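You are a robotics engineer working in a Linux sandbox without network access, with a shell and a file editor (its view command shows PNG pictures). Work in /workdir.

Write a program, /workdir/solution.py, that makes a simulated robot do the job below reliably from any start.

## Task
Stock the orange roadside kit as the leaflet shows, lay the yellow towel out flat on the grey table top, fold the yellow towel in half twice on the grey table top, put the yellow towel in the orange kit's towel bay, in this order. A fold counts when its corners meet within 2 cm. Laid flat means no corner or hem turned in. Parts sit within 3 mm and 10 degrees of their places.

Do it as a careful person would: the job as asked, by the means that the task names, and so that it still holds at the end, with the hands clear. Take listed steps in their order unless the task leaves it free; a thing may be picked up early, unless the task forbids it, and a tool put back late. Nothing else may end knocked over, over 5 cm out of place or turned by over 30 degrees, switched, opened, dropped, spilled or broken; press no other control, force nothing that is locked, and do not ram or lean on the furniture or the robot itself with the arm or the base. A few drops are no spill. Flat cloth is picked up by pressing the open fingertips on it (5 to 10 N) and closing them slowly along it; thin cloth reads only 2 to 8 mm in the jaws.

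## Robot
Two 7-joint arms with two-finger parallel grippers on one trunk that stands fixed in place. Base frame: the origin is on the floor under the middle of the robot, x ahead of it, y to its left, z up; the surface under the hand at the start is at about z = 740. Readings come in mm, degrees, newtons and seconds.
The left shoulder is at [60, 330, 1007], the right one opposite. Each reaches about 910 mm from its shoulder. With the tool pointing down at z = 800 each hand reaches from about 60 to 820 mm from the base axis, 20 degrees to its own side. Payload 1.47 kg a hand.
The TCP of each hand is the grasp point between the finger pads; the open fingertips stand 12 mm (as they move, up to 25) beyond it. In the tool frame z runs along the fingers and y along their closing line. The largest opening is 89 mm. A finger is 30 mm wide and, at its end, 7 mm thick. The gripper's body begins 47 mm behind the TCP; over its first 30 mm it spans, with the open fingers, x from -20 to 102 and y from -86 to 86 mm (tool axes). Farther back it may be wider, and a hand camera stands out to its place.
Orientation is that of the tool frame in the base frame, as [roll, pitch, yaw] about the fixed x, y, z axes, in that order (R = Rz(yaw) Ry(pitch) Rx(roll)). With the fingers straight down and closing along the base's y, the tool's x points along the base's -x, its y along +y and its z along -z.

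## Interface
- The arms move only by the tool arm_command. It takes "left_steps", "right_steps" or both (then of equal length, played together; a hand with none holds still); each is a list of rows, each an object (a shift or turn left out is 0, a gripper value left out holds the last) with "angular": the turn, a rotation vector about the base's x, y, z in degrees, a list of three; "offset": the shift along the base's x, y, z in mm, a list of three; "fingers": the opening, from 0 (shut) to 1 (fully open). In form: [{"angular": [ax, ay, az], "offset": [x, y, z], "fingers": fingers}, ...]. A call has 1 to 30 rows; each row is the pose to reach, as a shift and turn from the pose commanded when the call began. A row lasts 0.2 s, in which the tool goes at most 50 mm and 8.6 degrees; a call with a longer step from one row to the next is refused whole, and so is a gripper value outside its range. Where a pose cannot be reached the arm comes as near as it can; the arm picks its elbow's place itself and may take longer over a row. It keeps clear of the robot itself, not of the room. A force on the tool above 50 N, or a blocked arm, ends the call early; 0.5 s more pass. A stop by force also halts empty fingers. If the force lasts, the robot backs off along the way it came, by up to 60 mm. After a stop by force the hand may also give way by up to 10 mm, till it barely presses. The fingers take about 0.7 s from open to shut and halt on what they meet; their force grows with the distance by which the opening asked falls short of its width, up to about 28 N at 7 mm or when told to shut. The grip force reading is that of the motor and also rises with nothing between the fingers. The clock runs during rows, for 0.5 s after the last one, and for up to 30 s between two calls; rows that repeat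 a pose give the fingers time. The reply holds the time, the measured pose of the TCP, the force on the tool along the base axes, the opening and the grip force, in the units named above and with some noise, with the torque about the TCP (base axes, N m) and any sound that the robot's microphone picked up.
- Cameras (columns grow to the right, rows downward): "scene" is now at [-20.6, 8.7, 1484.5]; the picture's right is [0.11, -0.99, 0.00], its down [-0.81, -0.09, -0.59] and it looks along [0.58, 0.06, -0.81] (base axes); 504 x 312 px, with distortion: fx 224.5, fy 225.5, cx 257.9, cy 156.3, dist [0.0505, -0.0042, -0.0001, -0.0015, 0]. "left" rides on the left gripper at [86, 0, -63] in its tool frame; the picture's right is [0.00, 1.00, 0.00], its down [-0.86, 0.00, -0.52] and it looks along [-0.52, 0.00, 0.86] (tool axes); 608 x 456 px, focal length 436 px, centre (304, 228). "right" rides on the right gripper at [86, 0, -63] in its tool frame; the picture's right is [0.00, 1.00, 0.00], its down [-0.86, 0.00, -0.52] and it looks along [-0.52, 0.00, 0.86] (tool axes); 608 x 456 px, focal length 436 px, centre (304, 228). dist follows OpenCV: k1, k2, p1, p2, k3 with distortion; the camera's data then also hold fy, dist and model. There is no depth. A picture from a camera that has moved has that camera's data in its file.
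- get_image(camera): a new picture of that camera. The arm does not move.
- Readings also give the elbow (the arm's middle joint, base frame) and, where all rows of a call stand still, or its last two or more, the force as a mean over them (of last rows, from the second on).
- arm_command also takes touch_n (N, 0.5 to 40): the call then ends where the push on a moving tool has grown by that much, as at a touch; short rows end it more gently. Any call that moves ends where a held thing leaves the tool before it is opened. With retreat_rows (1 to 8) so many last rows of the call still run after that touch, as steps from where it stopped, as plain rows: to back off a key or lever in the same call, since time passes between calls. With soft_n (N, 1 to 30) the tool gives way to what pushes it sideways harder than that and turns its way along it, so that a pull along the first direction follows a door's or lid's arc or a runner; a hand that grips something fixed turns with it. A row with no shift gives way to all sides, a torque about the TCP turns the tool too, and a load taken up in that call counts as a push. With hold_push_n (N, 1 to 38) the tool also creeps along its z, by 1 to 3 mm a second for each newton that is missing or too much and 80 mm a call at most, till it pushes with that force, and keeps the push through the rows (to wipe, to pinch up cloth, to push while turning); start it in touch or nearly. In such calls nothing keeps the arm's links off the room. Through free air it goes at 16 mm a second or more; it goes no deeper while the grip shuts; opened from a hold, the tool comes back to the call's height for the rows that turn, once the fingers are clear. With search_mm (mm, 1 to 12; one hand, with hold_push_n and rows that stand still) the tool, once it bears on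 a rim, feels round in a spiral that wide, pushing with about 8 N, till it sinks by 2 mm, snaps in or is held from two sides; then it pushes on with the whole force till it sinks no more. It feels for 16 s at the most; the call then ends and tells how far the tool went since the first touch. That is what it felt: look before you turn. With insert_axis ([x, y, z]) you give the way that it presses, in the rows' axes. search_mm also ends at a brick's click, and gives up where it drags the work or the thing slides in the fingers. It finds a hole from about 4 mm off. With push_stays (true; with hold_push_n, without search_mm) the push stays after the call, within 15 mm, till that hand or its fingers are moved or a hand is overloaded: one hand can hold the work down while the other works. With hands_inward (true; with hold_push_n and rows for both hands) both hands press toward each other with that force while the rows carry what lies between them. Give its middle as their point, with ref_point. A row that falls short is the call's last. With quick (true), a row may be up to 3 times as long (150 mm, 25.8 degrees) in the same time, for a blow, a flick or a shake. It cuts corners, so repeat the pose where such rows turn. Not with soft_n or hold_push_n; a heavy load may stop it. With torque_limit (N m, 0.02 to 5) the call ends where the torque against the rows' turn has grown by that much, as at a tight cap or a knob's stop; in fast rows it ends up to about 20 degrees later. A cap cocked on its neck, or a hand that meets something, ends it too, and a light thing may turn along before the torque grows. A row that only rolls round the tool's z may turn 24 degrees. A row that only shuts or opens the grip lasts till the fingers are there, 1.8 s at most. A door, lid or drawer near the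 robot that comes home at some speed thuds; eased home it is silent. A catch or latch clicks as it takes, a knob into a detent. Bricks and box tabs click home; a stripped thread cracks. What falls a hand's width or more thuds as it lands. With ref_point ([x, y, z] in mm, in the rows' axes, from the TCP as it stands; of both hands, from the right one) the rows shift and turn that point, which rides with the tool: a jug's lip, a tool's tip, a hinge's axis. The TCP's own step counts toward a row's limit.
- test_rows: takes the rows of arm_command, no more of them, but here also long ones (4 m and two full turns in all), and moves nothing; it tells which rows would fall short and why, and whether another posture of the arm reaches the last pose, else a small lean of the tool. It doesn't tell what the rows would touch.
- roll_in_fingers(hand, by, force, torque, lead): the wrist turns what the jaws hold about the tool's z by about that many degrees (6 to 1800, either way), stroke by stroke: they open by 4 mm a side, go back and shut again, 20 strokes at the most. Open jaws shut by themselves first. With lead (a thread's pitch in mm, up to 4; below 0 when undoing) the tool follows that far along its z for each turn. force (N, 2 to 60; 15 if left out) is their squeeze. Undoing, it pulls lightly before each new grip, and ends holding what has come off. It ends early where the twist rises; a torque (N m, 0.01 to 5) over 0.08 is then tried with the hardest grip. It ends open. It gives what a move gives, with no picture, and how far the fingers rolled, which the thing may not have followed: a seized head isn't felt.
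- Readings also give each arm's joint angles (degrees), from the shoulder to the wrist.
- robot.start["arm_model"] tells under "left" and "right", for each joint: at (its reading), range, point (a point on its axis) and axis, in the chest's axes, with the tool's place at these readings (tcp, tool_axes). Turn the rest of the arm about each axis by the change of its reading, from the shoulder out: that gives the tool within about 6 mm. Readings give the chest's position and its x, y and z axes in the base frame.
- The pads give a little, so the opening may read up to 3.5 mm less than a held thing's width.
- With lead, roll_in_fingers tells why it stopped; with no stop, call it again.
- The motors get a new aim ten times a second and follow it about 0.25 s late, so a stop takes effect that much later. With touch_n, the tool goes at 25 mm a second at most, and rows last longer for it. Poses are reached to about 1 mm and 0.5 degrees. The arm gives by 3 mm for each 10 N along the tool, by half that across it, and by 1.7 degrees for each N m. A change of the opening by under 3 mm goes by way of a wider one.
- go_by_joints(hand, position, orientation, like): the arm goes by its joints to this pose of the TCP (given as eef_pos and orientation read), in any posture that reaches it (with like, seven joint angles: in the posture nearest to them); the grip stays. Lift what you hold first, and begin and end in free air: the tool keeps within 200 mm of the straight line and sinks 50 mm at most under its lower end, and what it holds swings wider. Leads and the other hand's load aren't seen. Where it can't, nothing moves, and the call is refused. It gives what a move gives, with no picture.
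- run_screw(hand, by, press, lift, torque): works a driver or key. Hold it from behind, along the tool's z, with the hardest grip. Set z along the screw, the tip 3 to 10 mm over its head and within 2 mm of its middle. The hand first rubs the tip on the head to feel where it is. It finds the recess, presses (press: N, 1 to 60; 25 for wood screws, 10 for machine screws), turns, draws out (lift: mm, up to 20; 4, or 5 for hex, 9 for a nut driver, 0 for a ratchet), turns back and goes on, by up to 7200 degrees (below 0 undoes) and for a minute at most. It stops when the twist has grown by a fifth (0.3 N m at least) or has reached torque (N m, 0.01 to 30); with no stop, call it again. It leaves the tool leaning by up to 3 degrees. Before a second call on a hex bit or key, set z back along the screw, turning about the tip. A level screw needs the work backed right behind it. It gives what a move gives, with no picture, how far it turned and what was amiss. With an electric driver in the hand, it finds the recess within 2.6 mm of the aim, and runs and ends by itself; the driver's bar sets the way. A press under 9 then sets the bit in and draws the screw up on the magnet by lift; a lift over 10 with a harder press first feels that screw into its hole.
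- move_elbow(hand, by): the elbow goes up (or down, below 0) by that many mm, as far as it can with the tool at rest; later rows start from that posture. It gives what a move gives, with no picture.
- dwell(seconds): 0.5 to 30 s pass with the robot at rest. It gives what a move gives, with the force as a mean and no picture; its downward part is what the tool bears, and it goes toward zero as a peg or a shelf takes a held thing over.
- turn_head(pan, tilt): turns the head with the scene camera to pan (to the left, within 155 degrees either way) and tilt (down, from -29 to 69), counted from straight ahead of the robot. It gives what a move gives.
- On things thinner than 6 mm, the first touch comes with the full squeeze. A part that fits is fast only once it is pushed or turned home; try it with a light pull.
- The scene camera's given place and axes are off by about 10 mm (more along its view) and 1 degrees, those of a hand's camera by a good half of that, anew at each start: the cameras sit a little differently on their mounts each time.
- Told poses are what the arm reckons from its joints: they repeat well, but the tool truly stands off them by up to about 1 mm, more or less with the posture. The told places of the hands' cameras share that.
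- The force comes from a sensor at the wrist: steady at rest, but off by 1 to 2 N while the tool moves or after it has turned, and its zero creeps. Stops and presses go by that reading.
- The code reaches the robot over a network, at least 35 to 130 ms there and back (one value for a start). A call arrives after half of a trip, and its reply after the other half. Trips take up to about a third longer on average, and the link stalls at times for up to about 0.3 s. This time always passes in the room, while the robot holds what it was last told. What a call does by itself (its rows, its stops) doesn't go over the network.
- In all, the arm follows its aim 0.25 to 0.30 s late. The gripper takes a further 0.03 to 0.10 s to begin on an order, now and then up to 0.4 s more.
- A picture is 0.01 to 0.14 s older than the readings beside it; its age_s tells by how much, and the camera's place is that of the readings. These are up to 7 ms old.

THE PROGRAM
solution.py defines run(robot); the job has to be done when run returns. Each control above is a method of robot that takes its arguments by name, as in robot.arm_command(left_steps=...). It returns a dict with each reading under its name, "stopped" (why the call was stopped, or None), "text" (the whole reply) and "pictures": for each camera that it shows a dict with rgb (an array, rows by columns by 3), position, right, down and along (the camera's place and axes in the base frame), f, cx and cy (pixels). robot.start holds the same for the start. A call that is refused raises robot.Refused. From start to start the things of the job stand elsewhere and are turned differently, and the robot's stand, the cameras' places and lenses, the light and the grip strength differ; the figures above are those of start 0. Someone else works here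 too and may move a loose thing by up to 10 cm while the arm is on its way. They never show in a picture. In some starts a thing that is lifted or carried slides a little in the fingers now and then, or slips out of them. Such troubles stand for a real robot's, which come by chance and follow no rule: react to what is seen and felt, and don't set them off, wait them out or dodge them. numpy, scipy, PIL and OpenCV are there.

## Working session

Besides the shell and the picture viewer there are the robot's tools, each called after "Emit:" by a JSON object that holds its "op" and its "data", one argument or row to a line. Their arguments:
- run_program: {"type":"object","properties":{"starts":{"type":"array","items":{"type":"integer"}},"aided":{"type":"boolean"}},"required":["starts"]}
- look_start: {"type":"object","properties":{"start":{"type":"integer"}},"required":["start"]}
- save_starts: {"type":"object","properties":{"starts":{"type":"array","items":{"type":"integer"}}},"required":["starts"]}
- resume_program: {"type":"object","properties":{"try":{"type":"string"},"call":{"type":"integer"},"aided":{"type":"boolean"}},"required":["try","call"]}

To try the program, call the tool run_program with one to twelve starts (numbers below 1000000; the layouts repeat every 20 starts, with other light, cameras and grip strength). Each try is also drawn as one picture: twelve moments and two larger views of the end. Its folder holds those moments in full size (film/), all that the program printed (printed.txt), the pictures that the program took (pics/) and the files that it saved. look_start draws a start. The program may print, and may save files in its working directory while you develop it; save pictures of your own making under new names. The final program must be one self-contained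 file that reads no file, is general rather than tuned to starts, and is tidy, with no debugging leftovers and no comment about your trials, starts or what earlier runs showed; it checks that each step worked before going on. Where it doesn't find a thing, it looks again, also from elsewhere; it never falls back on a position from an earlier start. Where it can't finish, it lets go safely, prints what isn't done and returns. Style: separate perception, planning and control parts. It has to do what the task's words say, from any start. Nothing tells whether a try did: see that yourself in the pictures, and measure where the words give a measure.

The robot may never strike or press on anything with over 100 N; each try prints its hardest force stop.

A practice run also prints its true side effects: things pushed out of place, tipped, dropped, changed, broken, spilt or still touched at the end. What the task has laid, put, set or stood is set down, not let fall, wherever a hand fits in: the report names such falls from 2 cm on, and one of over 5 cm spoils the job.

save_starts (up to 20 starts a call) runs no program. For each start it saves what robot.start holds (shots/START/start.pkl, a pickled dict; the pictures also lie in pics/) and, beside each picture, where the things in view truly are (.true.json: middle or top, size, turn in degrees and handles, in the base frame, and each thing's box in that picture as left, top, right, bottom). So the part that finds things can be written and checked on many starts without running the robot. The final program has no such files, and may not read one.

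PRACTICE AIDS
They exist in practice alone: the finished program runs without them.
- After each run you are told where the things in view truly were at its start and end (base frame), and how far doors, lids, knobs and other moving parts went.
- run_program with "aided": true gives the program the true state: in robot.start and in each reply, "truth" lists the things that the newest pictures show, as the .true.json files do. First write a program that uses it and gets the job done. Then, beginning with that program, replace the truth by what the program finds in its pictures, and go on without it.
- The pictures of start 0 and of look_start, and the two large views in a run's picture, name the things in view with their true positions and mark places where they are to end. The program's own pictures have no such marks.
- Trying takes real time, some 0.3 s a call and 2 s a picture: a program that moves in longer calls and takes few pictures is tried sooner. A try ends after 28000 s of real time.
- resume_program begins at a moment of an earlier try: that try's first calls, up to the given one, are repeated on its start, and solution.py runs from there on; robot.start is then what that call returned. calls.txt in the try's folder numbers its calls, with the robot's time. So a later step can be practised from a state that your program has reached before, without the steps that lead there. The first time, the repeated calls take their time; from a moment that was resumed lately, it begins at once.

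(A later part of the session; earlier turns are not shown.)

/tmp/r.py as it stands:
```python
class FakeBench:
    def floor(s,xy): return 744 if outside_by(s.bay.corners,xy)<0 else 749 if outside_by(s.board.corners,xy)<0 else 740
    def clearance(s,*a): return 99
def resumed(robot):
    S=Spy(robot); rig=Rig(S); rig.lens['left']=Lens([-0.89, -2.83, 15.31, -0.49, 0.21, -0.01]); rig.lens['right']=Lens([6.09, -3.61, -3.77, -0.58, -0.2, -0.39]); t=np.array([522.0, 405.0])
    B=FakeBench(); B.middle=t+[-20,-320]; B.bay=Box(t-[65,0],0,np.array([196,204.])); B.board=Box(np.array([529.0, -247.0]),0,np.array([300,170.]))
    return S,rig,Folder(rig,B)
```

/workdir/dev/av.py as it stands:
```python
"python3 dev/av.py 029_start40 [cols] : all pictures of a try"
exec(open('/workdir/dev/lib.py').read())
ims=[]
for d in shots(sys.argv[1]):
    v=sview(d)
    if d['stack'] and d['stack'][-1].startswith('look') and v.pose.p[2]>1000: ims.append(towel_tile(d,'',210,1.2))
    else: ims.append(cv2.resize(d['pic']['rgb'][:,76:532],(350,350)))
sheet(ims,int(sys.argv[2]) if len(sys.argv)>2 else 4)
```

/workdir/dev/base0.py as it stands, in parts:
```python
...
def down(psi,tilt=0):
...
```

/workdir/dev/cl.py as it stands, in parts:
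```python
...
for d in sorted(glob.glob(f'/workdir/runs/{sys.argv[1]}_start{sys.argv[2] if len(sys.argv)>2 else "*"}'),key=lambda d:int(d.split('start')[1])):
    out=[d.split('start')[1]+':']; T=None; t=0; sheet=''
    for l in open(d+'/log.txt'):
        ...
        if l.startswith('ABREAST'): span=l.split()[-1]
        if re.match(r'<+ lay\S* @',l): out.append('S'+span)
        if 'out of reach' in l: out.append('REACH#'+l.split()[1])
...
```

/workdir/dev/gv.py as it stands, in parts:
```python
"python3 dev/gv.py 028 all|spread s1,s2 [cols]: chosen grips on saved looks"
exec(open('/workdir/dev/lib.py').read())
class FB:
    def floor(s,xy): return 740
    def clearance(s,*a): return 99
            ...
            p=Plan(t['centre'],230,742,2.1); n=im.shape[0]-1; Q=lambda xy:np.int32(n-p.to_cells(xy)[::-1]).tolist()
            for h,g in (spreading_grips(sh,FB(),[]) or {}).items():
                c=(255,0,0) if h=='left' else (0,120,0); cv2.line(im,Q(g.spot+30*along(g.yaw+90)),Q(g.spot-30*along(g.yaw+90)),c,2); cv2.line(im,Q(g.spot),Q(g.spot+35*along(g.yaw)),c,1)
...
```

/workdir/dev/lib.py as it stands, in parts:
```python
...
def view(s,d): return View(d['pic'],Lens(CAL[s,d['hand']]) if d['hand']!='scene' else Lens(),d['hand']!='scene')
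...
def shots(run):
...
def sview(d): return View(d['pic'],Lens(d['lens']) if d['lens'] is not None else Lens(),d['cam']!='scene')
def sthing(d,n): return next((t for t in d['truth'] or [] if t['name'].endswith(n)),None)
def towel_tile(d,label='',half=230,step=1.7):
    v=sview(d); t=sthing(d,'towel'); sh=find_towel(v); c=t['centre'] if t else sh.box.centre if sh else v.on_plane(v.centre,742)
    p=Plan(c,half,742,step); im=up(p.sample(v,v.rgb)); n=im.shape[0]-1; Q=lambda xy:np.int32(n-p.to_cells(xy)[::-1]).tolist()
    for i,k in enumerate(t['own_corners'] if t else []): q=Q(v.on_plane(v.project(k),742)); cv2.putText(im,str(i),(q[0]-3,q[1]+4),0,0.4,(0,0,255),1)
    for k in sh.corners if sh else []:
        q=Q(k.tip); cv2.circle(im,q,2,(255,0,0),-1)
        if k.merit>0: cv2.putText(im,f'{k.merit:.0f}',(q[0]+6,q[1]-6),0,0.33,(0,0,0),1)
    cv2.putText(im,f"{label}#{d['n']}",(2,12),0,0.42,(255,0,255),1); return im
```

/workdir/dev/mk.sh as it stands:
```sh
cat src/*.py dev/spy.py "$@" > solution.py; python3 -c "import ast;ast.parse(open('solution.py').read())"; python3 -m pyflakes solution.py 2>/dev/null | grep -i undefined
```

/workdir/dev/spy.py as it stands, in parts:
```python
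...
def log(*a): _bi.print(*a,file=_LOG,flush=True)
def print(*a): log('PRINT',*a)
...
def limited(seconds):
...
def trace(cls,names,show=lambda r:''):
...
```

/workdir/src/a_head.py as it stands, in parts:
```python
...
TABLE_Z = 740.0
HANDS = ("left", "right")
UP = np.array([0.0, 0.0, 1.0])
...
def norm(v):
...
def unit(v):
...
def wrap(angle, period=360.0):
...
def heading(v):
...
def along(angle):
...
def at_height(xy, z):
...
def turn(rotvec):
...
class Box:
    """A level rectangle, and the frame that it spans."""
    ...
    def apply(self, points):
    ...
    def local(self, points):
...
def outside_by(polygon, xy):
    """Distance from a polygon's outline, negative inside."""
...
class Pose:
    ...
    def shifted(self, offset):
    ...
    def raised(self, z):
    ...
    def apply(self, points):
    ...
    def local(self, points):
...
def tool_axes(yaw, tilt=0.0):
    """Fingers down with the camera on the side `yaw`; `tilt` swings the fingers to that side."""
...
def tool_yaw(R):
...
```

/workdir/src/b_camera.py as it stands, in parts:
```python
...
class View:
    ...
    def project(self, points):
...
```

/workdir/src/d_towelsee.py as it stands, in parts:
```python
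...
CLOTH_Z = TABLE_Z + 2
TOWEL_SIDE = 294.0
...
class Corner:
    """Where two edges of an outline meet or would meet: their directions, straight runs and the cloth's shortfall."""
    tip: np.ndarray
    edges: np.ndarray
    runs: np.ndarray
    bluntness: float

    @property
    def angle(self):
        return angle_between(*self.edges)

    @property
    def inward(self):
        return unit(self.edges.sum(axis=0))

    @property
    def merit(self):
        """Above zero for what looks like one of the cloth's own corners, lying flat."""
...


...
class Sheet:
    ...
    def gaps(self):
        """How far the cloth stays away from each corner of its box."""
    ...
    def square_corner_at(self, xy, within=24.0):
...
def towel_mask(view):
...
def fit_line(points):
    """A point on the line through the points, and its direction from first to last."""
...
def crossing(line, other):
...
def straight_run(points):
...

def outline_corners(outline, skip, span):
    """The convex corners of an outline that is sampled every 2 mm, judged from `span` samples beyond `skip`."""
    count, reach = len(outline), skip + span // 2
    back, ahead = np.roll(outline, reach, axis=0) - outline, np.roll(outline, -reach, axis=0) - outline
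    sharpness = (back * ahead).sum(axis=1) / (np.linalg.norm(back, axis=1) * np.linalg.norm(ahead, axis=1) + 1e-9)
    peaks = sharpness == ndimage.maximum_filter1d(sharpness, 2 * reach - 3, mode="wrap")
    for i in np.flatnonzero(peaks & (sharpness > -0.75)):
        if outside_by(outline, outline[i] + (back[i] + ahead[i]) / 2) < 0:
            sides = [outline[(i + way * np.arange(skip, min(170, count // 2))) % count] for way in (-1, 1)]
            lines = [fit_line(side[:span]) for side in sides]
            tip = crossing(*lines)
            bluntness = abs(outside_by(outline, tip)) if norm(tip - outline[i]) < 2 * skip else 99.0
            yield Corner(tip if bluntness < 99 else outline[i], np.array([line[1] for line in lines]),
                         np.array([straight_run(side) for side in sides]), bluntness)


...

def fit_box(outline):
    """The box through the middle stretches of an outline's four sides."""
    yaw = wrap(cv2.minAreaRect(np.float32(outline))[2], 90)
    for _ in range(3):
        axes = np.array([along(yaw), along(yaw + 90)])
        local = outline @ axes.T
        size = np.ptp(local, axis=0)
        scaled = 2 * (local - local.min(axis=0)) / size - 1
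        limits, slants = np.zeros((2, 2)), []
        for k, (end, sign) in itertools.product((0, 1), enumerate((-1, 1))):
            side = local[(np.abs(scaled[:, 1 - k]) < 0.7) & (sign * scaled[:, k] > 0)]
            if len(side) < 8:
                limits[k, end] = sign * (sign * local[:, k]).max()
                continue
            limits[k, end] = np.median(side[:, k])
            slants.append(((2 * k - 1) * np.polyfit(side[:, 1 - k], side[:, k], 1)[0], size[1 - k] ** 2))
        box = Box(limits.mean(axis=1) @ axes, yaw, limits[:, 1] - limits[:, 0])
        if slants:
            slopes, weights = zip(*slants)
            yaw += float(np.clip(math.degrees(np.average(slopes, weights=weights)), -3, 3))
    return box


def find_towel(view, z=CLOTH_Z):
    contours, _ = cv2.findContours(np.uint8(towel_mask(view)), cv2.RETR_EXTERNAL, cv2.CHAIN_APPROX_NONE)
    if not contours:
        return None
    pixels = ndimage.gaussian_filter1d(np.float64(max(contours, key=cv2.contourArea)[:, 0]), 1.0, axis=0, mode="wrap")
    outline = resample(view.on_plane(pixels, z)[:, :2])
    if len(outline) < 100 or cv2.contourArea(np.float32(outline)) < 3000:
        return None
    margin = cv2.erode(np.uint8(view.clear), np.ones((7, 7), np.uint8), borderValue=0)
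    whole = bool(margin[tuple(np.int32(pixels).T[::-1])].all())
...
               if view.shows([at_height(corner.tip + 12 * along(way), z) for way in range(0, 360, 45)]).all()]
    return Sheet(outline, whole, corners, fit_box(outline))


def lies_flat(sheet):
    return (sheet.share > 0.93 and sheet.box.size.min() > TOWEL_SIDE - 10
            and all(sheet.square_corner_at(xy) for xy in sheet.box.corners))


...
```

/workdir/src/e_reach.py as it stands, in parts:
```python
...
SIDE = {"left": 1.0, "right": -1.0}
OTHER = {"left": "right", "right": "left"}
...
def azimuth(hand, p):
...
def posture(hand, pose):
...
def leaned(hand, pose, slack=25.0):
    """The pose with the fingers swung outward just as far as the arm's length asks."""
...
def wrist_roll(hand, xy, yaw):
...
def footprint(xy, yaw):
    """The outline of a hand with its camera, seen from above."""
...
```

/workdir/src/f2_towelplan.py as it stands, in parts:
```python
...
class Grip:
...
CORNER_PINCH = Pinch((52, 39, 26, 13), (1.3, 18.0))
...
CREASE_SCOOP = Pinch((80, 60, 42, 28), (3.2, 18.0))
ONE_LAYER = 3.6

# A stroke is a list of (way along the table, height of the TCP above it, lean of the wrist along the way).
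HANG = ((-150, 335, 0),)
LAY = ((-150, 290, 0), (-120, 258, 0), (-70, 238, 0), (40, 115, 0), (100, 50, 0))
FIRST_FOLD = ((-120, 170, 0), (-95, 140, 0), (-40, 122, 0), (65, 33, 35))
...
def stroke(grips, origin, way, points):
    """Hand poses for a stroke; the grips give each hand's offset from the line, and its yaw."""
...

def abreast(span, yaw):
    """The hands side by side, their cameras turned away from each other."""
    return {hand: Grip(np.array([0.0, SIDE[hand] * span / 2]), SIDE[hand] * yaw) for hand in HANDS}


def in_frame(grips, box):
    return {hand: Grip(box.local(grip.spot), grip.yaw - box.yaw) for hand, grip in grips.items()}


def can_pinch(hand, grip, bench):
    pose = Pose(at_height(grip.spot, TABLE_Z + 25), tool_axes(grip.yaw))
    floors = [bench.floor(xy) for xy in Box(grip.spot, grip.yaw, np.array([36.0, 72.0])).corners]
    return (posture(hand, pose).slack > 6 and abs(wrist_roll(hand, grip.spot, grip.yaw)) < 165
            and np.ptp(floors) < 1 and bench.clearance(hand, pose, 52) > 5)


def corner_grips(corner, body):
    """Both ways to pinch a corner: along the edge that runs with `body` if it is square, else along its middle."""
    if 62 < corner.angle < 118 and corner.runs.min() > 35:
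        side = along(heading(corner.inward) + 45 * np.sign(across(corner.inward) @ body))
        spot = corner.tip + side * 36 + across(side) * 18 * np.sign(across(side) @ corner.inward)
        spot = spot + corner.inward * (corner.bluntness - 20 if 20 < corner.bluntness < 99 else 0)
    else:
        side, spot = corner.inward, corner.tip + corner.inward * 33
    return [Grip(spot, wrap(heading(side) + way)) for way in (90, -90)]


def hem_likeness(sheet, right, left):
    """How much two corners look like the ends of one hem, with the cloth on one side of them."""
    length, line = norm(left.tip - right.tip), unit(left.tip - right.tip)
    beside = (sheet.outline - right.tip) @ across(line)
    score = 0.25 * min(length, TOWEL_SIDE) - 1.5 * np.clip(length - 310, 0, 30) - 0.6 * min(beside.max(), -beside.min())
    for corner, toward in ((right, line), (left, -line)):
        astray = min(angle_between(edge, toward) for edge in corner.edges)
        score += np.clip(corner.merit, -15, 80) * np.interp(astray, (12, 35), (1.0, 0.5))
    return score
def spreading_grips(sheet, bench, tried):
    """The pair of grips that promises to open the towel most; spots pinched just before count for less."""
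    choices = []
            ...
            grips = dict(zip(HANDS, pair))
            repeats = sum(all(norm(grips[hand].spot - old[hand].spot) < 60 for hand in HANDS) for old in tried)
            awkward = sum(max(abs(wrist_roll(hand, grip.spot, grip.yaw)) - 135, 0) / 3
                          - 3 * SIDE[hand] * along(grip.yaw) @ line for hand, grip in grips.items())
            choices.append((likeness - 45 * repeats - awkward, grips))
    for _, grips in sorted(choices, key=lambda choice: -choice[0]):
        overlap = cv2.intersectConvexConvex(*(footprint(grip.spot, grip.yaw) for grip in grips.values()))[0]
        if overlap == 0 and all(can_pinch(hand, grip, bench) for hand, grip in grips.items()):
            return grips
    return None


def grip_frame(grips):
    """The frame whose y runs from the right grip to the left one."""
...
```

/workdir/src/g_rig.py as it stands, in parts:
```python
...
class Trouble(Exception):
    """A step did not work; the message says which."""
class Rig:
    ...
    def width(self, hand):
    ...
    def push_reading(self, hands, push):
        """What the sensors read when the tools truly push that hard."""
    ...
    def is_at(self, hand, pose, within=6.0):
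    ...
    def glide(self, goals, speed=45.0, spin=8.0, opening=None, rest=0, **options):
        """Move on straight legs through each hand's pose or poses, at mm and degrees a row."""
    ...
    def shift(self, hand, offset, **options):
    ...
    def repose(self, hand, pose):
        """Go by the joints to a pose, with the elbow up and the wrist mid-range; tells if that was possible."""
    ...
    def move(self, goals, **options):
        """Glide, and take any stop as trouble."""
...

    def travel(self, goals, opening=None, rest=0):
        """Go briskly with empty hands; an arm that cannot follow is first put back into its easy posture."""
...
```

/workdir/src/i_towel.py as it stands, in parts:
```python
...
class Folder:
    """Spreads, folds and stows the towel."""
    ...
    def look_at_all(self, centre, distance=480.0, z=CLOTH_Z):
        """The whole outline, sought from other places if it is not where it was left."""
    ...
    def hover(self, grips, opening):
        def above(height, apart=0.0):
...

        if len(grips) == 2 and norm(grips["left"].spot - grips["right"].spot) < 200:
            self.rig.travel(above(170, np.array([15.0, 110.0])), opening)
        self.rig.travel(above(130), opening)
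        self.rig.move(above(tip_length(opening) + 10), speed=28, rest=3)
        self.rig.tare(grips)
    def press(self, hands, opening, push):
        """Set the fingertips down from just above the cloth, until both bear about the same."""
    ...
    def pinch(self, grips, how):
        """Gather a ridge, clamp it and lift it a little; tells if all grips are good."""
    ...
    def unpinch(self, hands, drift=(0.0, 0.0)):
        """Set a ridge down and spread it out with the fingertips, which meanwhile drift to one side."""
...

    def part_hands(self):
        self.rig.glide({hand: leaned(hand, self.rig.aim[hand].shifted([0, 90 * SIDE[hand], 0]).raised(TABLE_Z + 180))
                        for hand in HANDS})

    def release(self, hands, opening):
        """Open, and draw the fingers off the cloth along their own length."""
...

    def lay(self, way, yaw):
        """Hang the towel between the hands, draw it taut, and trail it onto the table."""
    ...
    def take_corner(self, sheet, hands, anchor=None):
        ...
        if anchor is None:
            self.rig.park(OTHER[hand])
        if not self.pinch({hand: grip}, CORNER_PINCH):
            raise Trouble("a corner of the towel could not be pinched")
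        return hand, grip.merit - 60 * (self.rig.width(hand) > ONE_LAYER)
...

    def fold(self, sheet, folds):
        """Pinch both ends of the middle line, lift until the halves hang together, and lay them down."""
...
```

View /tmp/m.png

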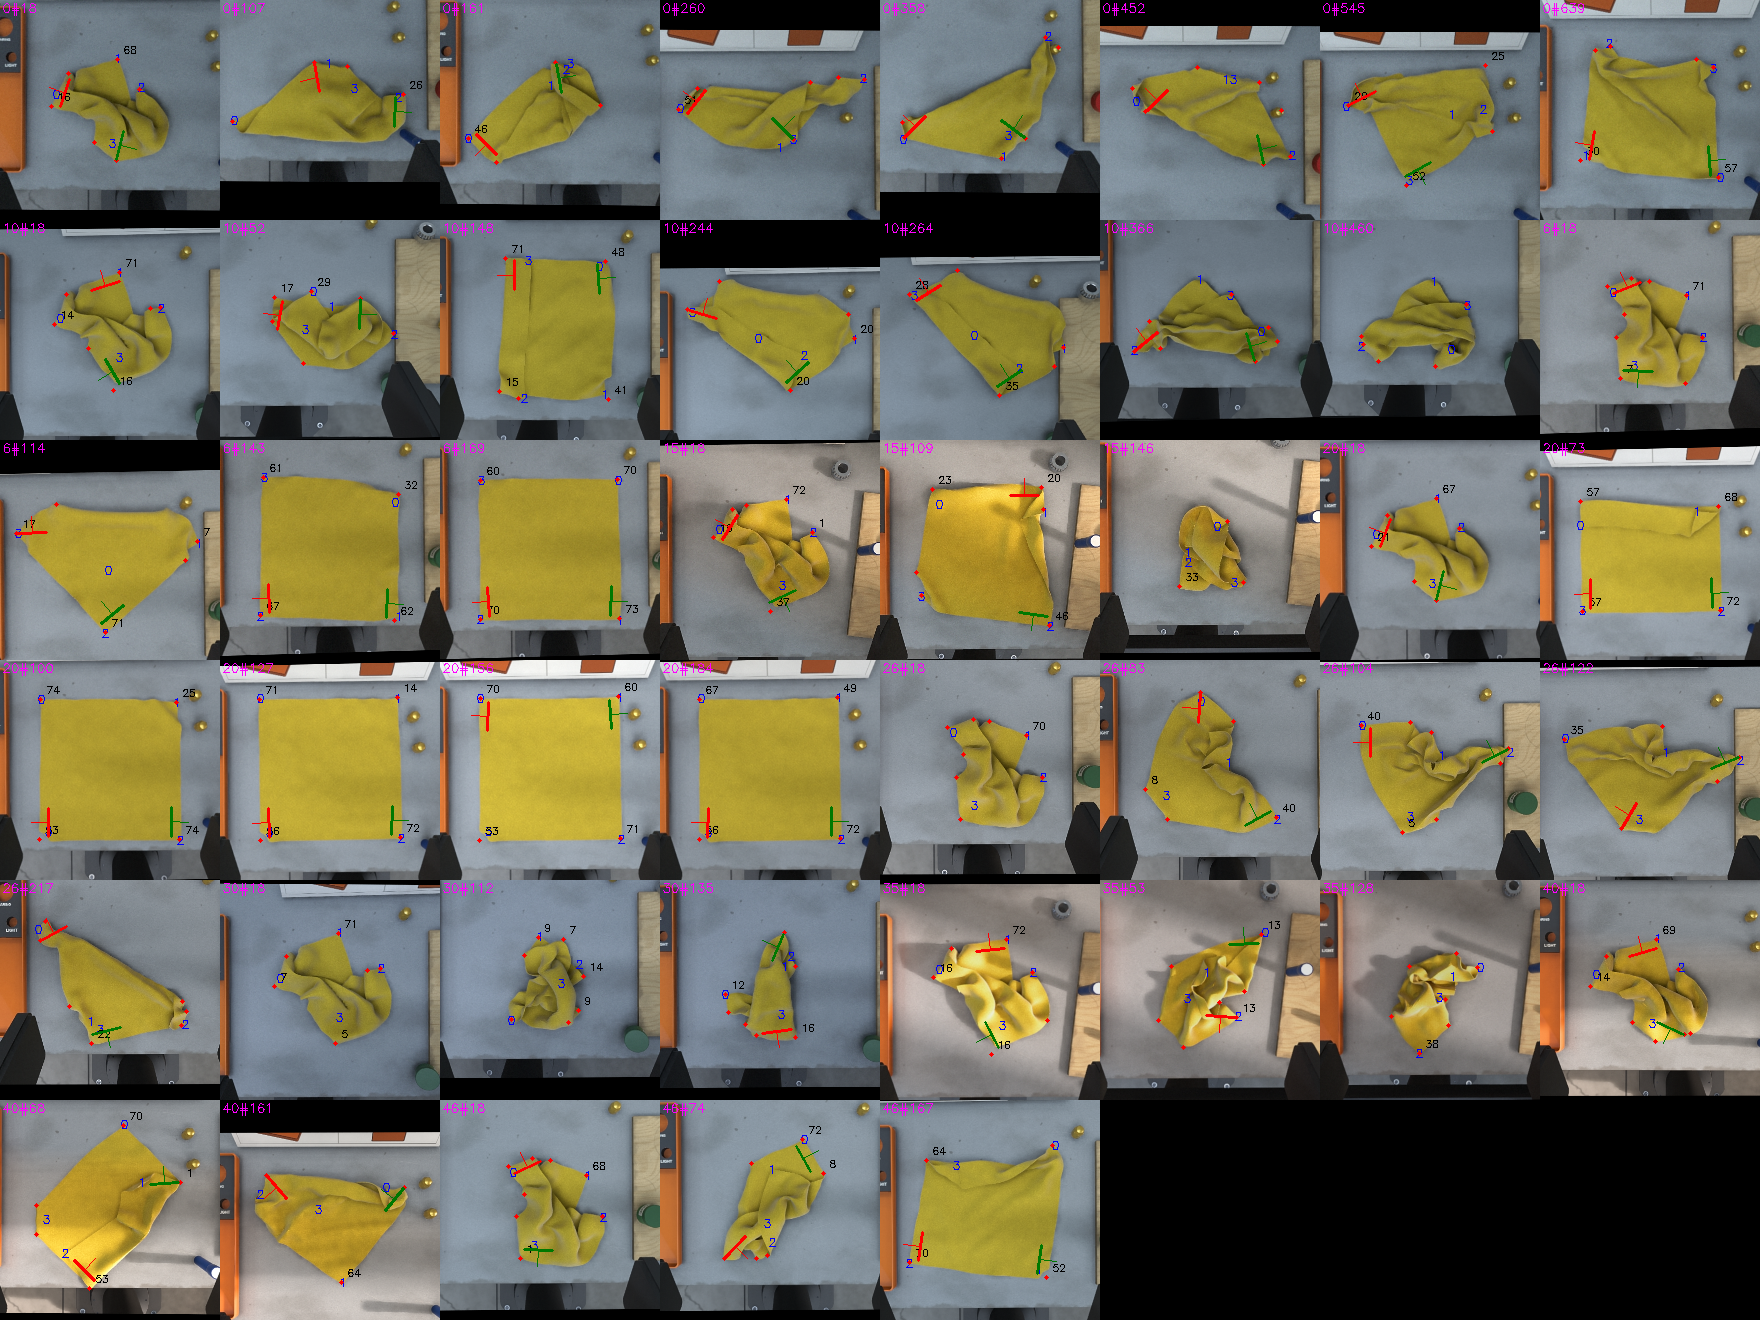

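```bash
cd /workdir && python3 - <<'E'
p='/workdir/src/d_towelsee.py'; s=open(p).read()
old=s[s.index('def outline_corners('):s.index('def fit_box(')]
new='''def corner_between(outline, first, last, span):
    """The corner of the edges that leave an outline's samples `first` and `last`, judged from `span` samples."""
    steps = np.arange(3, min(170, len(outline) // 2))
    sides = [outline[(first - steps) % len(outline)], outline[(last + steps) % len(outline)]]
    lines = [fit_line(side[:span]) for side in sides]
    tip = crossing(*lines)
    return Corner(tip, np.array([line[1] for line in lines]), np.array([straight_run(side) for side in sides]),
                  abs(outside_by(outline, tip)))


def sharp_corners(outline):
    back, ahead = np.roll(outline, 9, axis=0) - outline, np.roll(outline, -9, axis=0) - outline
    sharpness = (back * ahead).sum(axis=1) / (np.linalg.norm(back, axis=1) * np.linalg.norm(ahead, axis=1) + 1e-9)
    for i in np.flatnonzero((sharpness == ndimage.maximum_filter1d(sharpness, 15, mode="wrap")) & (sharpness > -0.75)):
        if outside_by(outline, outline[i] + (back[i] + ahead[i]) / 2) < 0:
            corner = corner_between(outline, i, i, 12)
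            yield corner if corner.bluntness < 4 else replace(corner, tip=outline[i], bluntness=8.0)


def cut_corners(outline):
    """Square corners that are cut short by a dog-ear."""
    vertices = cv2.approxPolyDP(np.float32(outline), 4.5, True)[:, 0]
    ends = sorted(np.linalg.norm(outline - vertex, axis=1).argmin() for vertex in vertices)
    edges = [(a, b) for a, b in zip(ends, ends[1:] + ends[:1]) if norm(outline[a] - outline[b]) > 55]
    for (_, first), (last, _) in itertools.permutations(edges, 2):
        if 0 < (last - first) % len(outline) < 60:
            corner = corner_between(outline, first, last, 36)
            if corner.merit > 25 and 4 < outside_by(outline, corner.tip) < 50:
                yield corner


def find_corners(outline):
    corners = []
    for corner in sorted([*sharp_corners(outline), *cut_corners(outline)], key=lambda corner: -corner.merit):
        if all(norm(corner.tip - other.tip) > 15 + 1.8 * other.bluntness for other in corners):
            corners.append(corner)
    return corners


'''
s=s.replace(old,new)
open(p,'w').write(s)
exec(open('/workdir/dev/lib.py').read())
R=[]
for run in sorted(glob.glob('/workdir/runs/02[58]_start*')):
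    for d in shots(run.split('/')[-1]):
        if len(d['stack'])>1 and d['stack'][-1].startswith('look') and d['stack'][0]=='spread':
            v=sview(d); sh=find_towel(v); t=sthing(d,'towel')
            if not sh or not t: continue
            L=np.log(np.float32(v.rgb[...,:2]).mean(2)+8)
            for c in sh.corners:
                if c.merit<35: continue
                dist=min(norm(np.array(k[:2])-c.tip) for k in t['own_corners'])
                lab=dist<12+2.2*c.bluntness
                a,b=np.meshgrid(np.arange(8,75,1.5),np.arange(8,75,1.5)); P=c.tip+a[...,None]*c.edges[0]+b[...,None]*c.edges[1]
                px=np.float32(v.project(np.dstack([P,np.full(a.shape,742.)])))
                ins=cv2.remap(cv2.erode(np.uint8(towel_mask(v)),np.ones((15,15),np.uint8)),px,None,cv2.INTER_NEAREST)>0
                g=cv2.remap(ndimage.gaussian_gradient_magnitude(L,2.0),px,None,cv2.INTER_LINEAR)[ins]
                R.append((lab,c.merit,c.bluntness,1000*np.percentile(g,97),1000*np.median(g),run[-9:],d['n']))
for lab in(True,False):
    x=np.array([r[3] for r in R if r[0]==lab]); print(lab,len(x),np.histogram(x,[0,4,6,8,10,13,16,20,30,50,999])[0])
print([(r[5],r[6],round(r[1]),round(r[3])) for r in R if not r[0] and r[3]<10])
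E
```

```text
True 183 [ 0 36 31 23 12  5 12 15 21 28]
False 42 [ 0  0  0  2  1  3  4 10 14  8]
[('8_start10', 89, 71, 9), ('8_start20', 32, 48, 10)]
```

```bash
cd /workdir && python3 - <<'E'
p='/workdir/src/d_towelsee.py'; s=open(p).read()
s=s.replace('''    bluntness: float

''','''    bluntness: float
    roughness: float = 0.0

''',1)
s=s.replace('''        return min(self.runs.min(), 80) - 2 * abs(self.angle - 92) - min(5 * self.bluntness, 12 + self.bluntness / 2)''',
'''        return (min(self.runs.min(), 80) - 2 * abs(self.angle - 92) - min(4 * self.bluntness, 8 + self.bluntness / 2)
                - 25 * self.roughness)''')
s=s.replace('''def find_towel(view, z=CLOTH_Z):
    contours, _ = cv2.findContours(np.uint8(towel_mask(view)), cv2.RETR_EXTERNAL, cv2.CHAIN_APPROX_NONE)
''','''def roughness(view, shading, corner):
    """From 0 to 1: how plainly hems or wrinkles show inside a corner."""
    steps = np.dstack(np.meshgrid(*[np.arange(8, 90, 1.5)] * 2))
    points = np.dstack([corner.tip + steps @ corner.edges, np.full(steps.shape[:2], CLOTH_Z)])
    slopes = cv2.remap(shading, np.float32(view.project(points)), None, cv2.INTER_LINEAR)
    return float(np.interp(np.percentile(slopes, 97.5), (0.008, 0.022), (0, 1)))


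def find_towel(view, z=CLOTH_Z):
    mask = np.uint8(towel_mask(view))
    contours, _ = cv2.findContours(mask, cv2.RETR_EXTERNAL, cv2.CHAIN_APPROX_NONE)
''')
s=s.replace('''    corners = [corner for corner in find_corners(outline)
''','''    shading = (ndimage.gaussian_gradient_magnitude(np.log(np.float32(view.rgb[..., :2]).mean(axis=2) + 8), 2.0)
               * cv2.erode(mask, np.ones((15, 15), np.uint8)))
    corners = [replace(corner, roughness=roughness(view, shading, corner)) for corner in find_corners(outline)
''')
open(p,'w').write(s)

p='/workdir/src/f2_towelplan.py'; s=open(p).read()
s=s.replace('''    score = 0.25 * min(length, TOWEL_SIDE) - 1.5 * np.clip(length - 310, 0, 30) - 0.6 * min(beside.max(), -beside.min())
''','''    score = np.interp(length, (0, 255, 280, 308, 330), (0, 65, 100, 100, 30)) - 0.6 * min(beside.max(), -beside.min())
''')
s=s.replace('''            repeats = sum(all(norm(grips[hand].spot - old[hand].spot) < 60 for hand in HANDS) for old in tried)
''','''            repeats = sum(norm(grip_frame(grips).centre - middle) < 45 for middle in tried)
''').replace('likeness - 45 * repeats','likeness - 35 * repeats').replace('spots pinched just before count for less','a pair round a middle already `tried` counts for less')
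s=s.replace('''    for _, grips in sorted(choices, key=lambda choice: -choice[0]):
        overlap = cv2.intersectConvexConvex(*(footprint(grip.spot, grip.yaw) for grip in grips.values()))[0]
        if overlap == 0 and all(can_pinch(hand, grip, bench) for hand, grip in grips.items()):
            return grips
    return None
''','''    for score, grips in sorted(choices, key=lambda choice: -choice[0]):
        if apart(grips) and can_hang(grips, bench) and all(can_pinch(hand, grip, bench) for hand, grip in grips.items()):
            return score, grips
    return -math.inf, None


def drawing_grips(sheet, bench, tried):
    """For a heap: a hand, its grip on the best corner, and that grip drawn out to a corner of the work space."""
    choices = []
    for corner, hand in itertools.product(sheet.corners, HANDS):
        outward = min((45 * SIDE[hand], 135 * SIDE[hand]), key=lambda way: corner.inward @ along(way))
        swing = wrap(outward - heading(-corner.inward))
        for grip in corner_grips(corner, corner.edges[0]) + corner_grips(corner, corner.edges[1]):
            goal = Grip(Box(bench.middle + along(outward) * 200, swing).apply(grip.spot - corner.tip), grip.yaw + swing)
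            if can_pinch(hand, grip, bench) and can_pinch(hand, goal, bench):
                repeats = sum(norm(grip.spot - spot) < 45 for spot in tried)
                awkward = abs(swing) / 4 + abs(wrap(grip.yaw - 90 * SIDE[hand])) / 30
                choices.append((corner.merit - 35 * repeats - awkward, hand, grip, goal))
    return max(choices, key=lambda choice: choice[0])[1:] if choices else None


def wiping_grips(box, tip, gap, bench):
    """For a turned-in corner: the hand that wipes, both hands' first grips, and the wiper's last one."""
    inward = unit(box.centre - tip)
    for hand in sorted(HANDS, key=lambda hand: SIDE[hand] * inward[1]):
        holds = [Grip(tip + inward * 310, -SIDE[hand] * yaw) for yaw in (90, 45, 0)]
        for yaw in sorted(heading(inward) + np.array([90, -90]), key=lambda yaw: abs(wrap(yaw - 90 * SIDE[hand]))):
            first, last = Grip(tip + inward * (2 * gap + 30), yaw), Grip(tip + inward * 4, yaw)
            for hold in holds:
                grips = {hand: first, OTHER[hand]: hold}
                if apart(grips) and can_pinch(hand, last, bench, 0) and can_pinch(OTHER[hand], hold, bench, 0):
                    return hand, grips, last
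    return None
''')
old=s[s.index('def can_pinch('):s.index('def corner_grips(')]
s=s.replace(old,'''def apart(grips):
    return cv2.intersectConvexConvex(*(footprint(grip.spot, grip.yaw) for grip in grips.values()))[0] == 0


def can_pinch(hand, grip, bench, opening=52.0):
    pose = Pose(at_height(grip.spot, TABLE_Z + 25), tool_axes(grip.yaw))
    floors = [bench.floor(xy) for xy in Box(grip.spot, grip.yaw, np.array([36.0, opening + 20])).corners]
    return (posture(hand, pose).slack > 6 and abs(wrist_roll(hand, grip.spot, grip.yaw)) < 165
            and np.ptp(floors) < 1 and bench.clearance(hand, pose, opening) > 5)


def can_hang(grips, bench):
    """Whether the wrists can roll far enough to bring the hands side by side."""
    for (hand, grip), run in itertools.product(grips.items(), (-150, 150)):
        swing = wrap(azimuth(hand, bench.middle + [run, 120 * SIDE[hand]]) - azimuth(hand, grip.spot))
        if abs(wrist_roll(hand, grip.spot, grip.yaw) - grip_frame(grips).yaw - swing) > 168:
            return False
    return True


''')
old=s[s.index('def abreast('):s.index('def in_frame(')]
s=s.replace(old,'''def abreast(grips, span):
    return {hand: Grip(np.array([0.0, SIDE[hand] * span / 2]), grip.yaw) for hand, grip in grips.items()}


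''')
s=s.replace('HANG = ((-150, 335, 0),)\n','').replace('(40, 115, 0), (100, 50, 0))','(40, 115, 0), (112, 56, 0), (98, 36, 0))')
s=s.replace('''def abreast(''','''def hanging_path(grips, middle, way):
    """Hand poses that lift two grips and swing them side by side, to where a laying stroke begins."""
    frame, hang = grip_frame(grips), middle + along(way) * LAY[0][0]
    paths = {hand: [] for hand in grips}
    for share, height in ((0, 110), (0.33, 220), (0.67, 300), (1, 335)):
        stage = Box(frame.centre + (hang - frame.centre) * share, frame.yaw * (1 - share))
        for hand, grip in in_frame(grips, frame).items():
            pose = Pose(at_height(stage.apply(grip.spot), TABLE_Z + height), tool_axes(stage.yaw + grip.yaw))
            paths[hand].append(leaned(hand, pose))
    return paths


def abreast(''')
open(p,'w').write(s)

p='/workdir/src/g_rig.py'; s=open(p).read()
old=s[s.index('    def travel('):]
s=s.replace(old,'''    def is_twisted(self, hand, roll=0.0):
        """Whether the elbow has wandered, or would wander while the wrist rolls to that angle."""
        joints = self.joints(hand)
        return abs(joints[2]) > 45 or abs(joints[4]) > 60 or abs(self.roll_sign[hand] * joints[6] - roll) > 135

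    def travel(self, goals, opening=None, rest=0):
        """Go briskly through free air; an arm that is twisted or cannot follow is first put into its easy posture."""
        rolls = {hand: wrist_roll(hand, goal.p, tool_yaw(goal.R)) for hand, goal in goals.items()}
        for hand in goals:
            if self.is_twisted(hand, rolls[hand]):
                self.park(hand, rolls[hand])
        if self.glide(goals, speed=70, spin=16, opening=opening, rest=rest):
            for hand in goals:
                self.park(hand, rolls[hand], by_joints=True)
            self.move(goals, speed=70, spin=16, opening=opening, rest=rest)

    def park(self, hand, roll=0.0, by_joints=False):
        place = np.array([420.0, 400.0 * SIDE[hand], 1040.0])
        home = Pose(place, tool_axes(azimuth(hand, place) + roll))
        if self.aim[hand].p[2] < 900:
            self.glide({hand: leaned(hand, self.aim[hand].raised(930))}, speed=70, spin=16)
        if by_joints or self.is_twisted(hand, roll):
            if norm(self.aim[hand].p - place) > 150:
                swing = turn(UP * wrap(azimuth(hand, place) - azimuth(hand, self.aim[hand].p)))
                self.glide({hand: Pose(place, tool_axes(tool_yaw(swing @ self.aim[hand].R)))}, speed=70, spin=16)
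            if self.repose(hand, home):
                return
        if not self.is_at(hand, home) and self.glide({hand: home}, speed=70, spin=16):
            self.repose(hand, home)


''')
open(p,'w').write(s)

p='/workdir/src/i_towel.py'; s=open(p).read()
old=s[s.index('    def lay('):s.index('    def fold(')]
s=s.replace(old,'''    def draw_out(self, hand, grip, goal):
        if self.pinch({hand: grip}, CORNER_PINCH):
            self.rig.move({hand: Pose(at_height(goal.spot, TABLE_Z + 55), tool_axes(goal.yaw))}, speed=25)
            self.unpinch([hand])

    def relay(self, sheet, grips, turn_over):
        """Hang the towel from two grips, draw it taut, and trail it onto the table; gives where the grips end."""
        rig, middle = self.rig, self.bench.middle
        if not self.pinch(grips, CORNER_PINCH):
            self.unpinch(HANDS)
            return grip_frame(grips).centre
        way = 180.0 * ((grip_frame(grips).local(sheet.outline.mean(axis=0))[0] > 0) != turn_over)
        rig.move(hanging_path(grips, middle, way), speed=30, rest=2)
        slack = 340 - norm(rig.aim["left"].p - rig.aim["right"].p)
        rig.glide({hand: rig.aim[hand].shifted([0, SIDE[hand] * slack / 2, 0]) for hand in HANDS}, speed=4, touch_n=2.0)
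        if min(rig.width(hand) for hand in HANDS) < 0.6:
            raise Trouble("the towel slipped out of a hand")
        taut = abreast(in_frame(grips, grip_frame(grips)), norm(rig.aim["left"].p - rig.aim["right"].p) - 5)
        rig.move(stroke(taut, middle, way, LAY), speed=25)
        self.unpinch(HANDS, along(way) * 36)
        return middle + along(way) * LAY[-1][0]

    def wipe(self, hand, grips, last):
        """Stroke a turned-in corner outward with light fingertips while the other hand holds the towel down."""
        rig = self.rig
        self.hover(grips, 0)
        self.press([OTHER[hand]], 0, 12)
        self.press([hand], 0, WIPE_PUSH)
        rig.shift(hand, at_height(last.spot - grips[hand].spot, 0), speed=7, hold_push_n=rig.push_reading([hand], WIPE_PUSH))
        rig.glide({hand: leaned(hand, rig.aim[hand].raised(TABLE_Z + 130)) for hand in HANDS}, speed=25)

    def smooth(self, sheet):
        """Wipe out the corners of an open towel that are not square."""
        for tip, gap in zip(sheet.box.corners, sheet.gaps):
            wiping = wiping_grips(sheet.box, tip, gap, self.bench)
            if wiping and not sheet.square_corner_at(tip):
                self.wipe(*wiping)
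                self.part_hands()

    def spread(self):
        """Hang and lay the towel until it is flat; it is turned over where a flap may be tucked under."""
        tried, turn_over = [], True
        for _ in range(10):
            sheet = self.look_at_all(self.bench.middle)
            if lies_open(sheet) and not lies_flat(sheet):
                self.smooth(sheet)
                sheet, turn_over = self.look_at_all(self.bench.middle), True
            if lies_flat(sheet):
                return sheet
            score, grips = spreading_grips(sheet, self.bench, tried[-2:])
            drawing = drawing_grips(sheet, self.bench, tried[-2:])
            if drawing and (not grips or (sheet.share < 0.45 and score < 100 and not tried)):
                self.draw_out(*drawing)
                tried.append(drawing[1].spot)
            elif grips:
                tried, turn_over = tried[-1:] * (sheet.share < 0.45) + [self.relay(sheet, grips, turn_over)], False
            else:
                raise Trouble("no corner of the towel is within reach")
            self.part_hands()
        raise Trouble("the towel does not lie flat")

''')
s=s.replace('''    def part_hands(self):
        self.rig.glide({hand: leaned(hand, self.rig.aim[hand].shifted([0, 90 * SIDE[hand], 0]).raised(TABLE_Z + 180))
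                        for hand in HANDS})
''','''    def part_hands(self):
        aim = self.rig.aim
        self.rig.glide({hand: leaned(hand, aim[hand].shifted([0, 90 * SIDE[hand], 0]).raised(TABLE_Z + 180))
                        if aim[hand].p[2] < TABLE_Z + 180 else aim[hand] for hand in HANDS})
''')
s=s.replace('''        if self.pinch({hand: grip}, CORNER_PINCH):
            self.rig.move(''','''        self.rig.park(OTHER[hand])
        if self.pinch({hand: grip}, CORNER_PINCH):
            self.rig.move(''')
s=s.replace('''        if len(grips) == 2 and norm(grips["left"].spot - grips["right"].spot) < 200:
            self.rig.travel(above(170, np.array([15.0, 110.0])), opening)
        self.rig.travel(above(130), opening)
''','''        close = len(grips) == 2 and grips["left"].spot[1] - grips["right"].spot[1] < 200
        self.rig.travel(above(170, np.array([0.0, 110.0])) if close else above(130), opening)
        if close:
            self.rig.move(above(110))
''')
open(p,'w').write(s)
p='/workdir/src/d_towelsee.py'; s=open(p).read()
s=s.replace('''def lies_flat(''','''def lies_open(sheet):
    return sheet.share > 0.88 and sheet.box.size.min() > TOWEL_SIDE - 14 and sheet.gaps.max() < 45


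def lies_flat(''')
open(p,'w').write(s)
E
sed -i 's/^ONE_LAYER = 3.6/WIPE_PUSH = 2.5/' src/f2_towelplan.py
cat > dev/ct.py <<'E'
trace(Folder,'spread draw_out smooth wipe fold stow unpinch put_down relay')
trace(Folder,'look',sheet_text)
_pinch=Folder.pinch
def _p(self,grips,how):
    ok=_pinch(self,grips,how); log('PINCH',how.openings,{h:(g.spot.round(1).tolist(),round(g.yaw),self.rig.width(h)) for h,g in grips.items()},'' if ok else 'BAD')
    return ok
Folder.pinch=_p
_abreast=abreast
def abreast(g,span):
    log('ABREAST',round(span)); return _abreast(g,span)
E
sed -i "s/<+ lay/<+ relay/; s/out.append('S'+span)/out.append('S'+span+'F'*('True' in l))\n        if re.match(r'<+ wipe\\\\S* @',l): out.append('W')/; s/T=None; t=0/T=None; span='-'; t=0/" dev/cl.py
sed -i 's/(spreading_grips(sh,FB(),\[\]) or {})/(G[1] or {})/; s/^            for h,g in/            G=spreading_grips(sh,FB(),[]); cv2.putText(im,f"{G[0]:.0f} {sh.share:.2f}",(2,n-3),0,0.4,(255,255,255),1)\n            for h,g in/; s/^class FB:/class FB:\n    middle=np.array([470,0.])/' dev/gv.py
python3 dev/gv.py 028 spread 0,10,15,20,26,40 8
```

```text
(no output)
```

View /tmp/m.png

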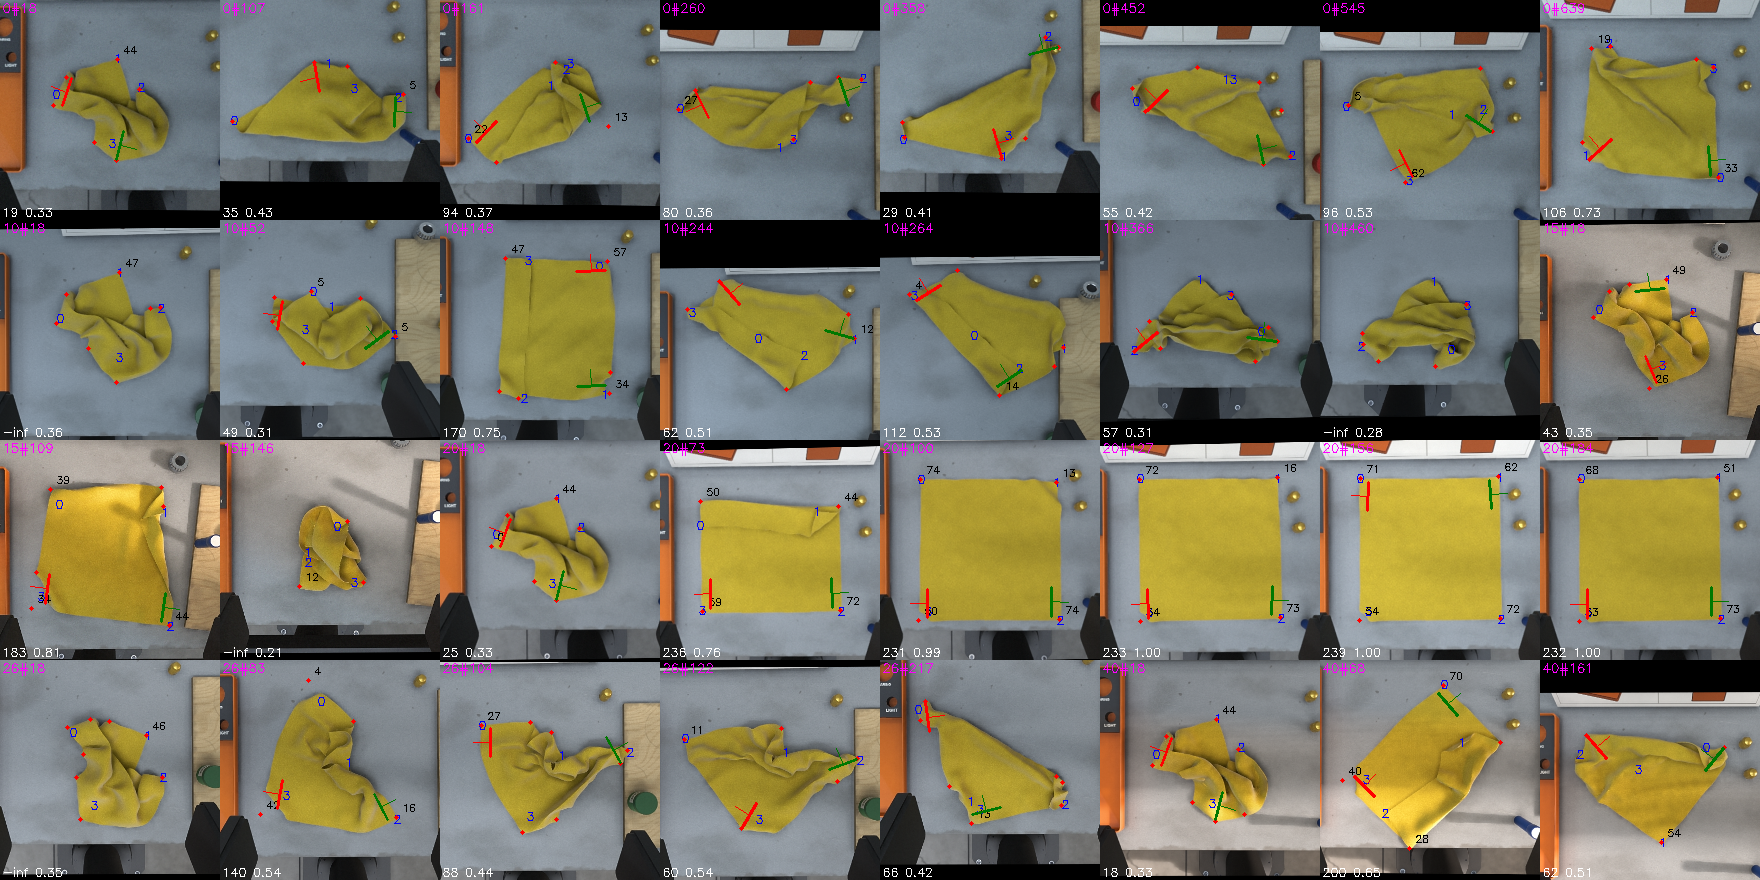

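```bash
cd /workdir && cat > /tmp/e.py <<'E'
@limited(235)
def run(robot):
    S,rig,F=resumed(robot)
    F.release(['right'],45)
    F.spread()
E
sh dev/mk.sh dev/ct.py /tmp/r.py /tmp/e.py
```

```text
(no output)
```

Emit:
{"op": "resume_program", "data": {
  "try": "028_start40",
  "call": 50,
  "aided": true
}}

```text
start 40: the program ran to its end; ended at 238 s after 83 calls; force stops 0; side effects: rk towel is still touched; picture: runs/030_start40/film.png
truly, at the start (base frame, mm): green grease pot middle [674.0, -282.0, 767.0], turned 30.0 degrees; red tape roll middle [464.0, -198.0, 758.0], turned 11.0 degrees; spare wheel bearing middle [334.0, -290.0, 750.0], turned -173.0 degrees; yellow paste bottle middle [550.0, -302.0, 783.0], turned -95.0 degrees; gold wheel nut middle [775.0, -176.0, 755.0], turned 112.0 degrees; gold wheel nut middle [632.0, -88.0, 755.0], turned 89.0 degrees; gold wheel nut middle [570.0, -98.0, 755.0], turned -173.0 degrees; blue penlight middle [369.0, -116.0, 778.0], turned -95.0 degrees; yellow towel middle [479.0, 120.0, 756.0], its own corners [[511.0, 234.0, 741.0], [587.0, 104.0, 741.0], [525.0, 56.0, 760.0], [407.0, 116.0, 743.0]], 35% lying open; grey table top top [670.0, 95.0, 740.0], turned -90.0 degrees; orange kit's towel bay top [457.0, 405.0, 744.0], turned -90.0 degrees; orange kit tray middle [522.0, 405.0, 750.0], turned -90.0 degrees; spares board middle [529.0, -247.0, 744.0], turned -89.0 degrees; roadside kit leaflet middle [806.0, 91.0, 873.0], turned -90.0 degrees
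truly, at the end (base frame, mm): green grease pot middle [674.0, -282.0, 767.0], turned 30.0 degrees; red tape roll middle [464.0, -198.0, 758.0], turned 11.0 degrees; spare wheel bearing middle [334.0, -290.0, 750.0], turned -173.0 degrees; yellow paste bottle middle [550.0, -302.0, 783.0], turned -95.0 degrees; gold wheel nut middle [775.0, -176.0, 755.0], turned 112.0 degrees; gold wheel nut middle [632.0, -88.0, 755.0], turned 89.0 degrees; gold wheel nut middle [570.0, -98.0, 755.0], turned -173.0 degrees; blue penlight middle [369.0, -116.0, 778.0], turned -95.0 degrees; yellow towel middle [502.0, 76.0, 742.0], its own corners [[610.0, 216.0, 741.0], [360.0, 226.0, 741.0], [367.0, -69.0, 741.0], [620.0, -66.0, 741.0]], 88% lying open; grey table top top [670.0, 95.0, 740.0], turned -90.0 degrees; orange kit's towel bay top [457.0, 405.0, 744.0], turned -90.0 degrees; spares board middle [529.0, -247.0, 744.0], turned -89.0 degrees; orange kit tray middle [522.0, 405.0, 750.0], turned -90.0 degrees; roadside kit leaflet middle [806.0, 91.0, 873.0], turned -90.0 degrees
```

```bash
cd /workdir && grep -E "PINCH|TOWEL|STOP|reach|PRINT|ABRE|wipe" runs/030*/log.txt | sed 's/ o\[.*j\[[^]]*\]//' | cut -c1-200; python3 dev/av.py 030_start40
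```

```text
  # 6 get_image left TOWEL [[668, 194, 742], [602, -3, 766], [386, 117, 743], [411, 190, 742]] 0.71 766.0
PINCH (52, 39, 26, 13) {'left': ([645.3, 171.9], -3, 2.9), 'right': ([398.4, 184.7], -5, 4.0)} 
  # 20 arm 118.1 106 l p[351.8,211.6,1075.2] F[-0.2,-1.2,-0.1] w2.9 M[-0.04,-0.03,-0.01] touch=2.0 STOP stopped in row 3 (left hand): the force on the tool changed by as much as was asked; the command
ABREAST 248
  # 33 get_image left TOWEL [[627, 225, 743], [412, 229, 743], [405, -65, 741], [609, -53, 743]] 0.79 775.0
PINCH (52, 39, 26, 13) {'left': ([443.5, 215.6], 89, 2.9), 'right': ([440.2, -43.7], -89, 2.9)} 
  # 45 arm 169.4 256 l p[652.2,218.7,1075.0] F[-0.1,-1.3,-0.1] w2.9 M[-0.03,-0.02,-0.01] touch=2.0 STOP stopped in row 3 (left hand): the force on the tool changed by as much as was asked; the command
ABREAST 262
  # 58 get_image left TOWEL [[628, 232, 741], [337, 228, 741], [339, -66, 741], [621, -51, 757]] 1.0 757.0
>>> wipe:right
<<< wipe:right @ 68 
  # 73 get_image left TOWEL [[629, 215, 741], [341, 229, 741], [362, -67, 741], [633, -66, 754]] 0.94 754.0
PRINT TIMEUP
```

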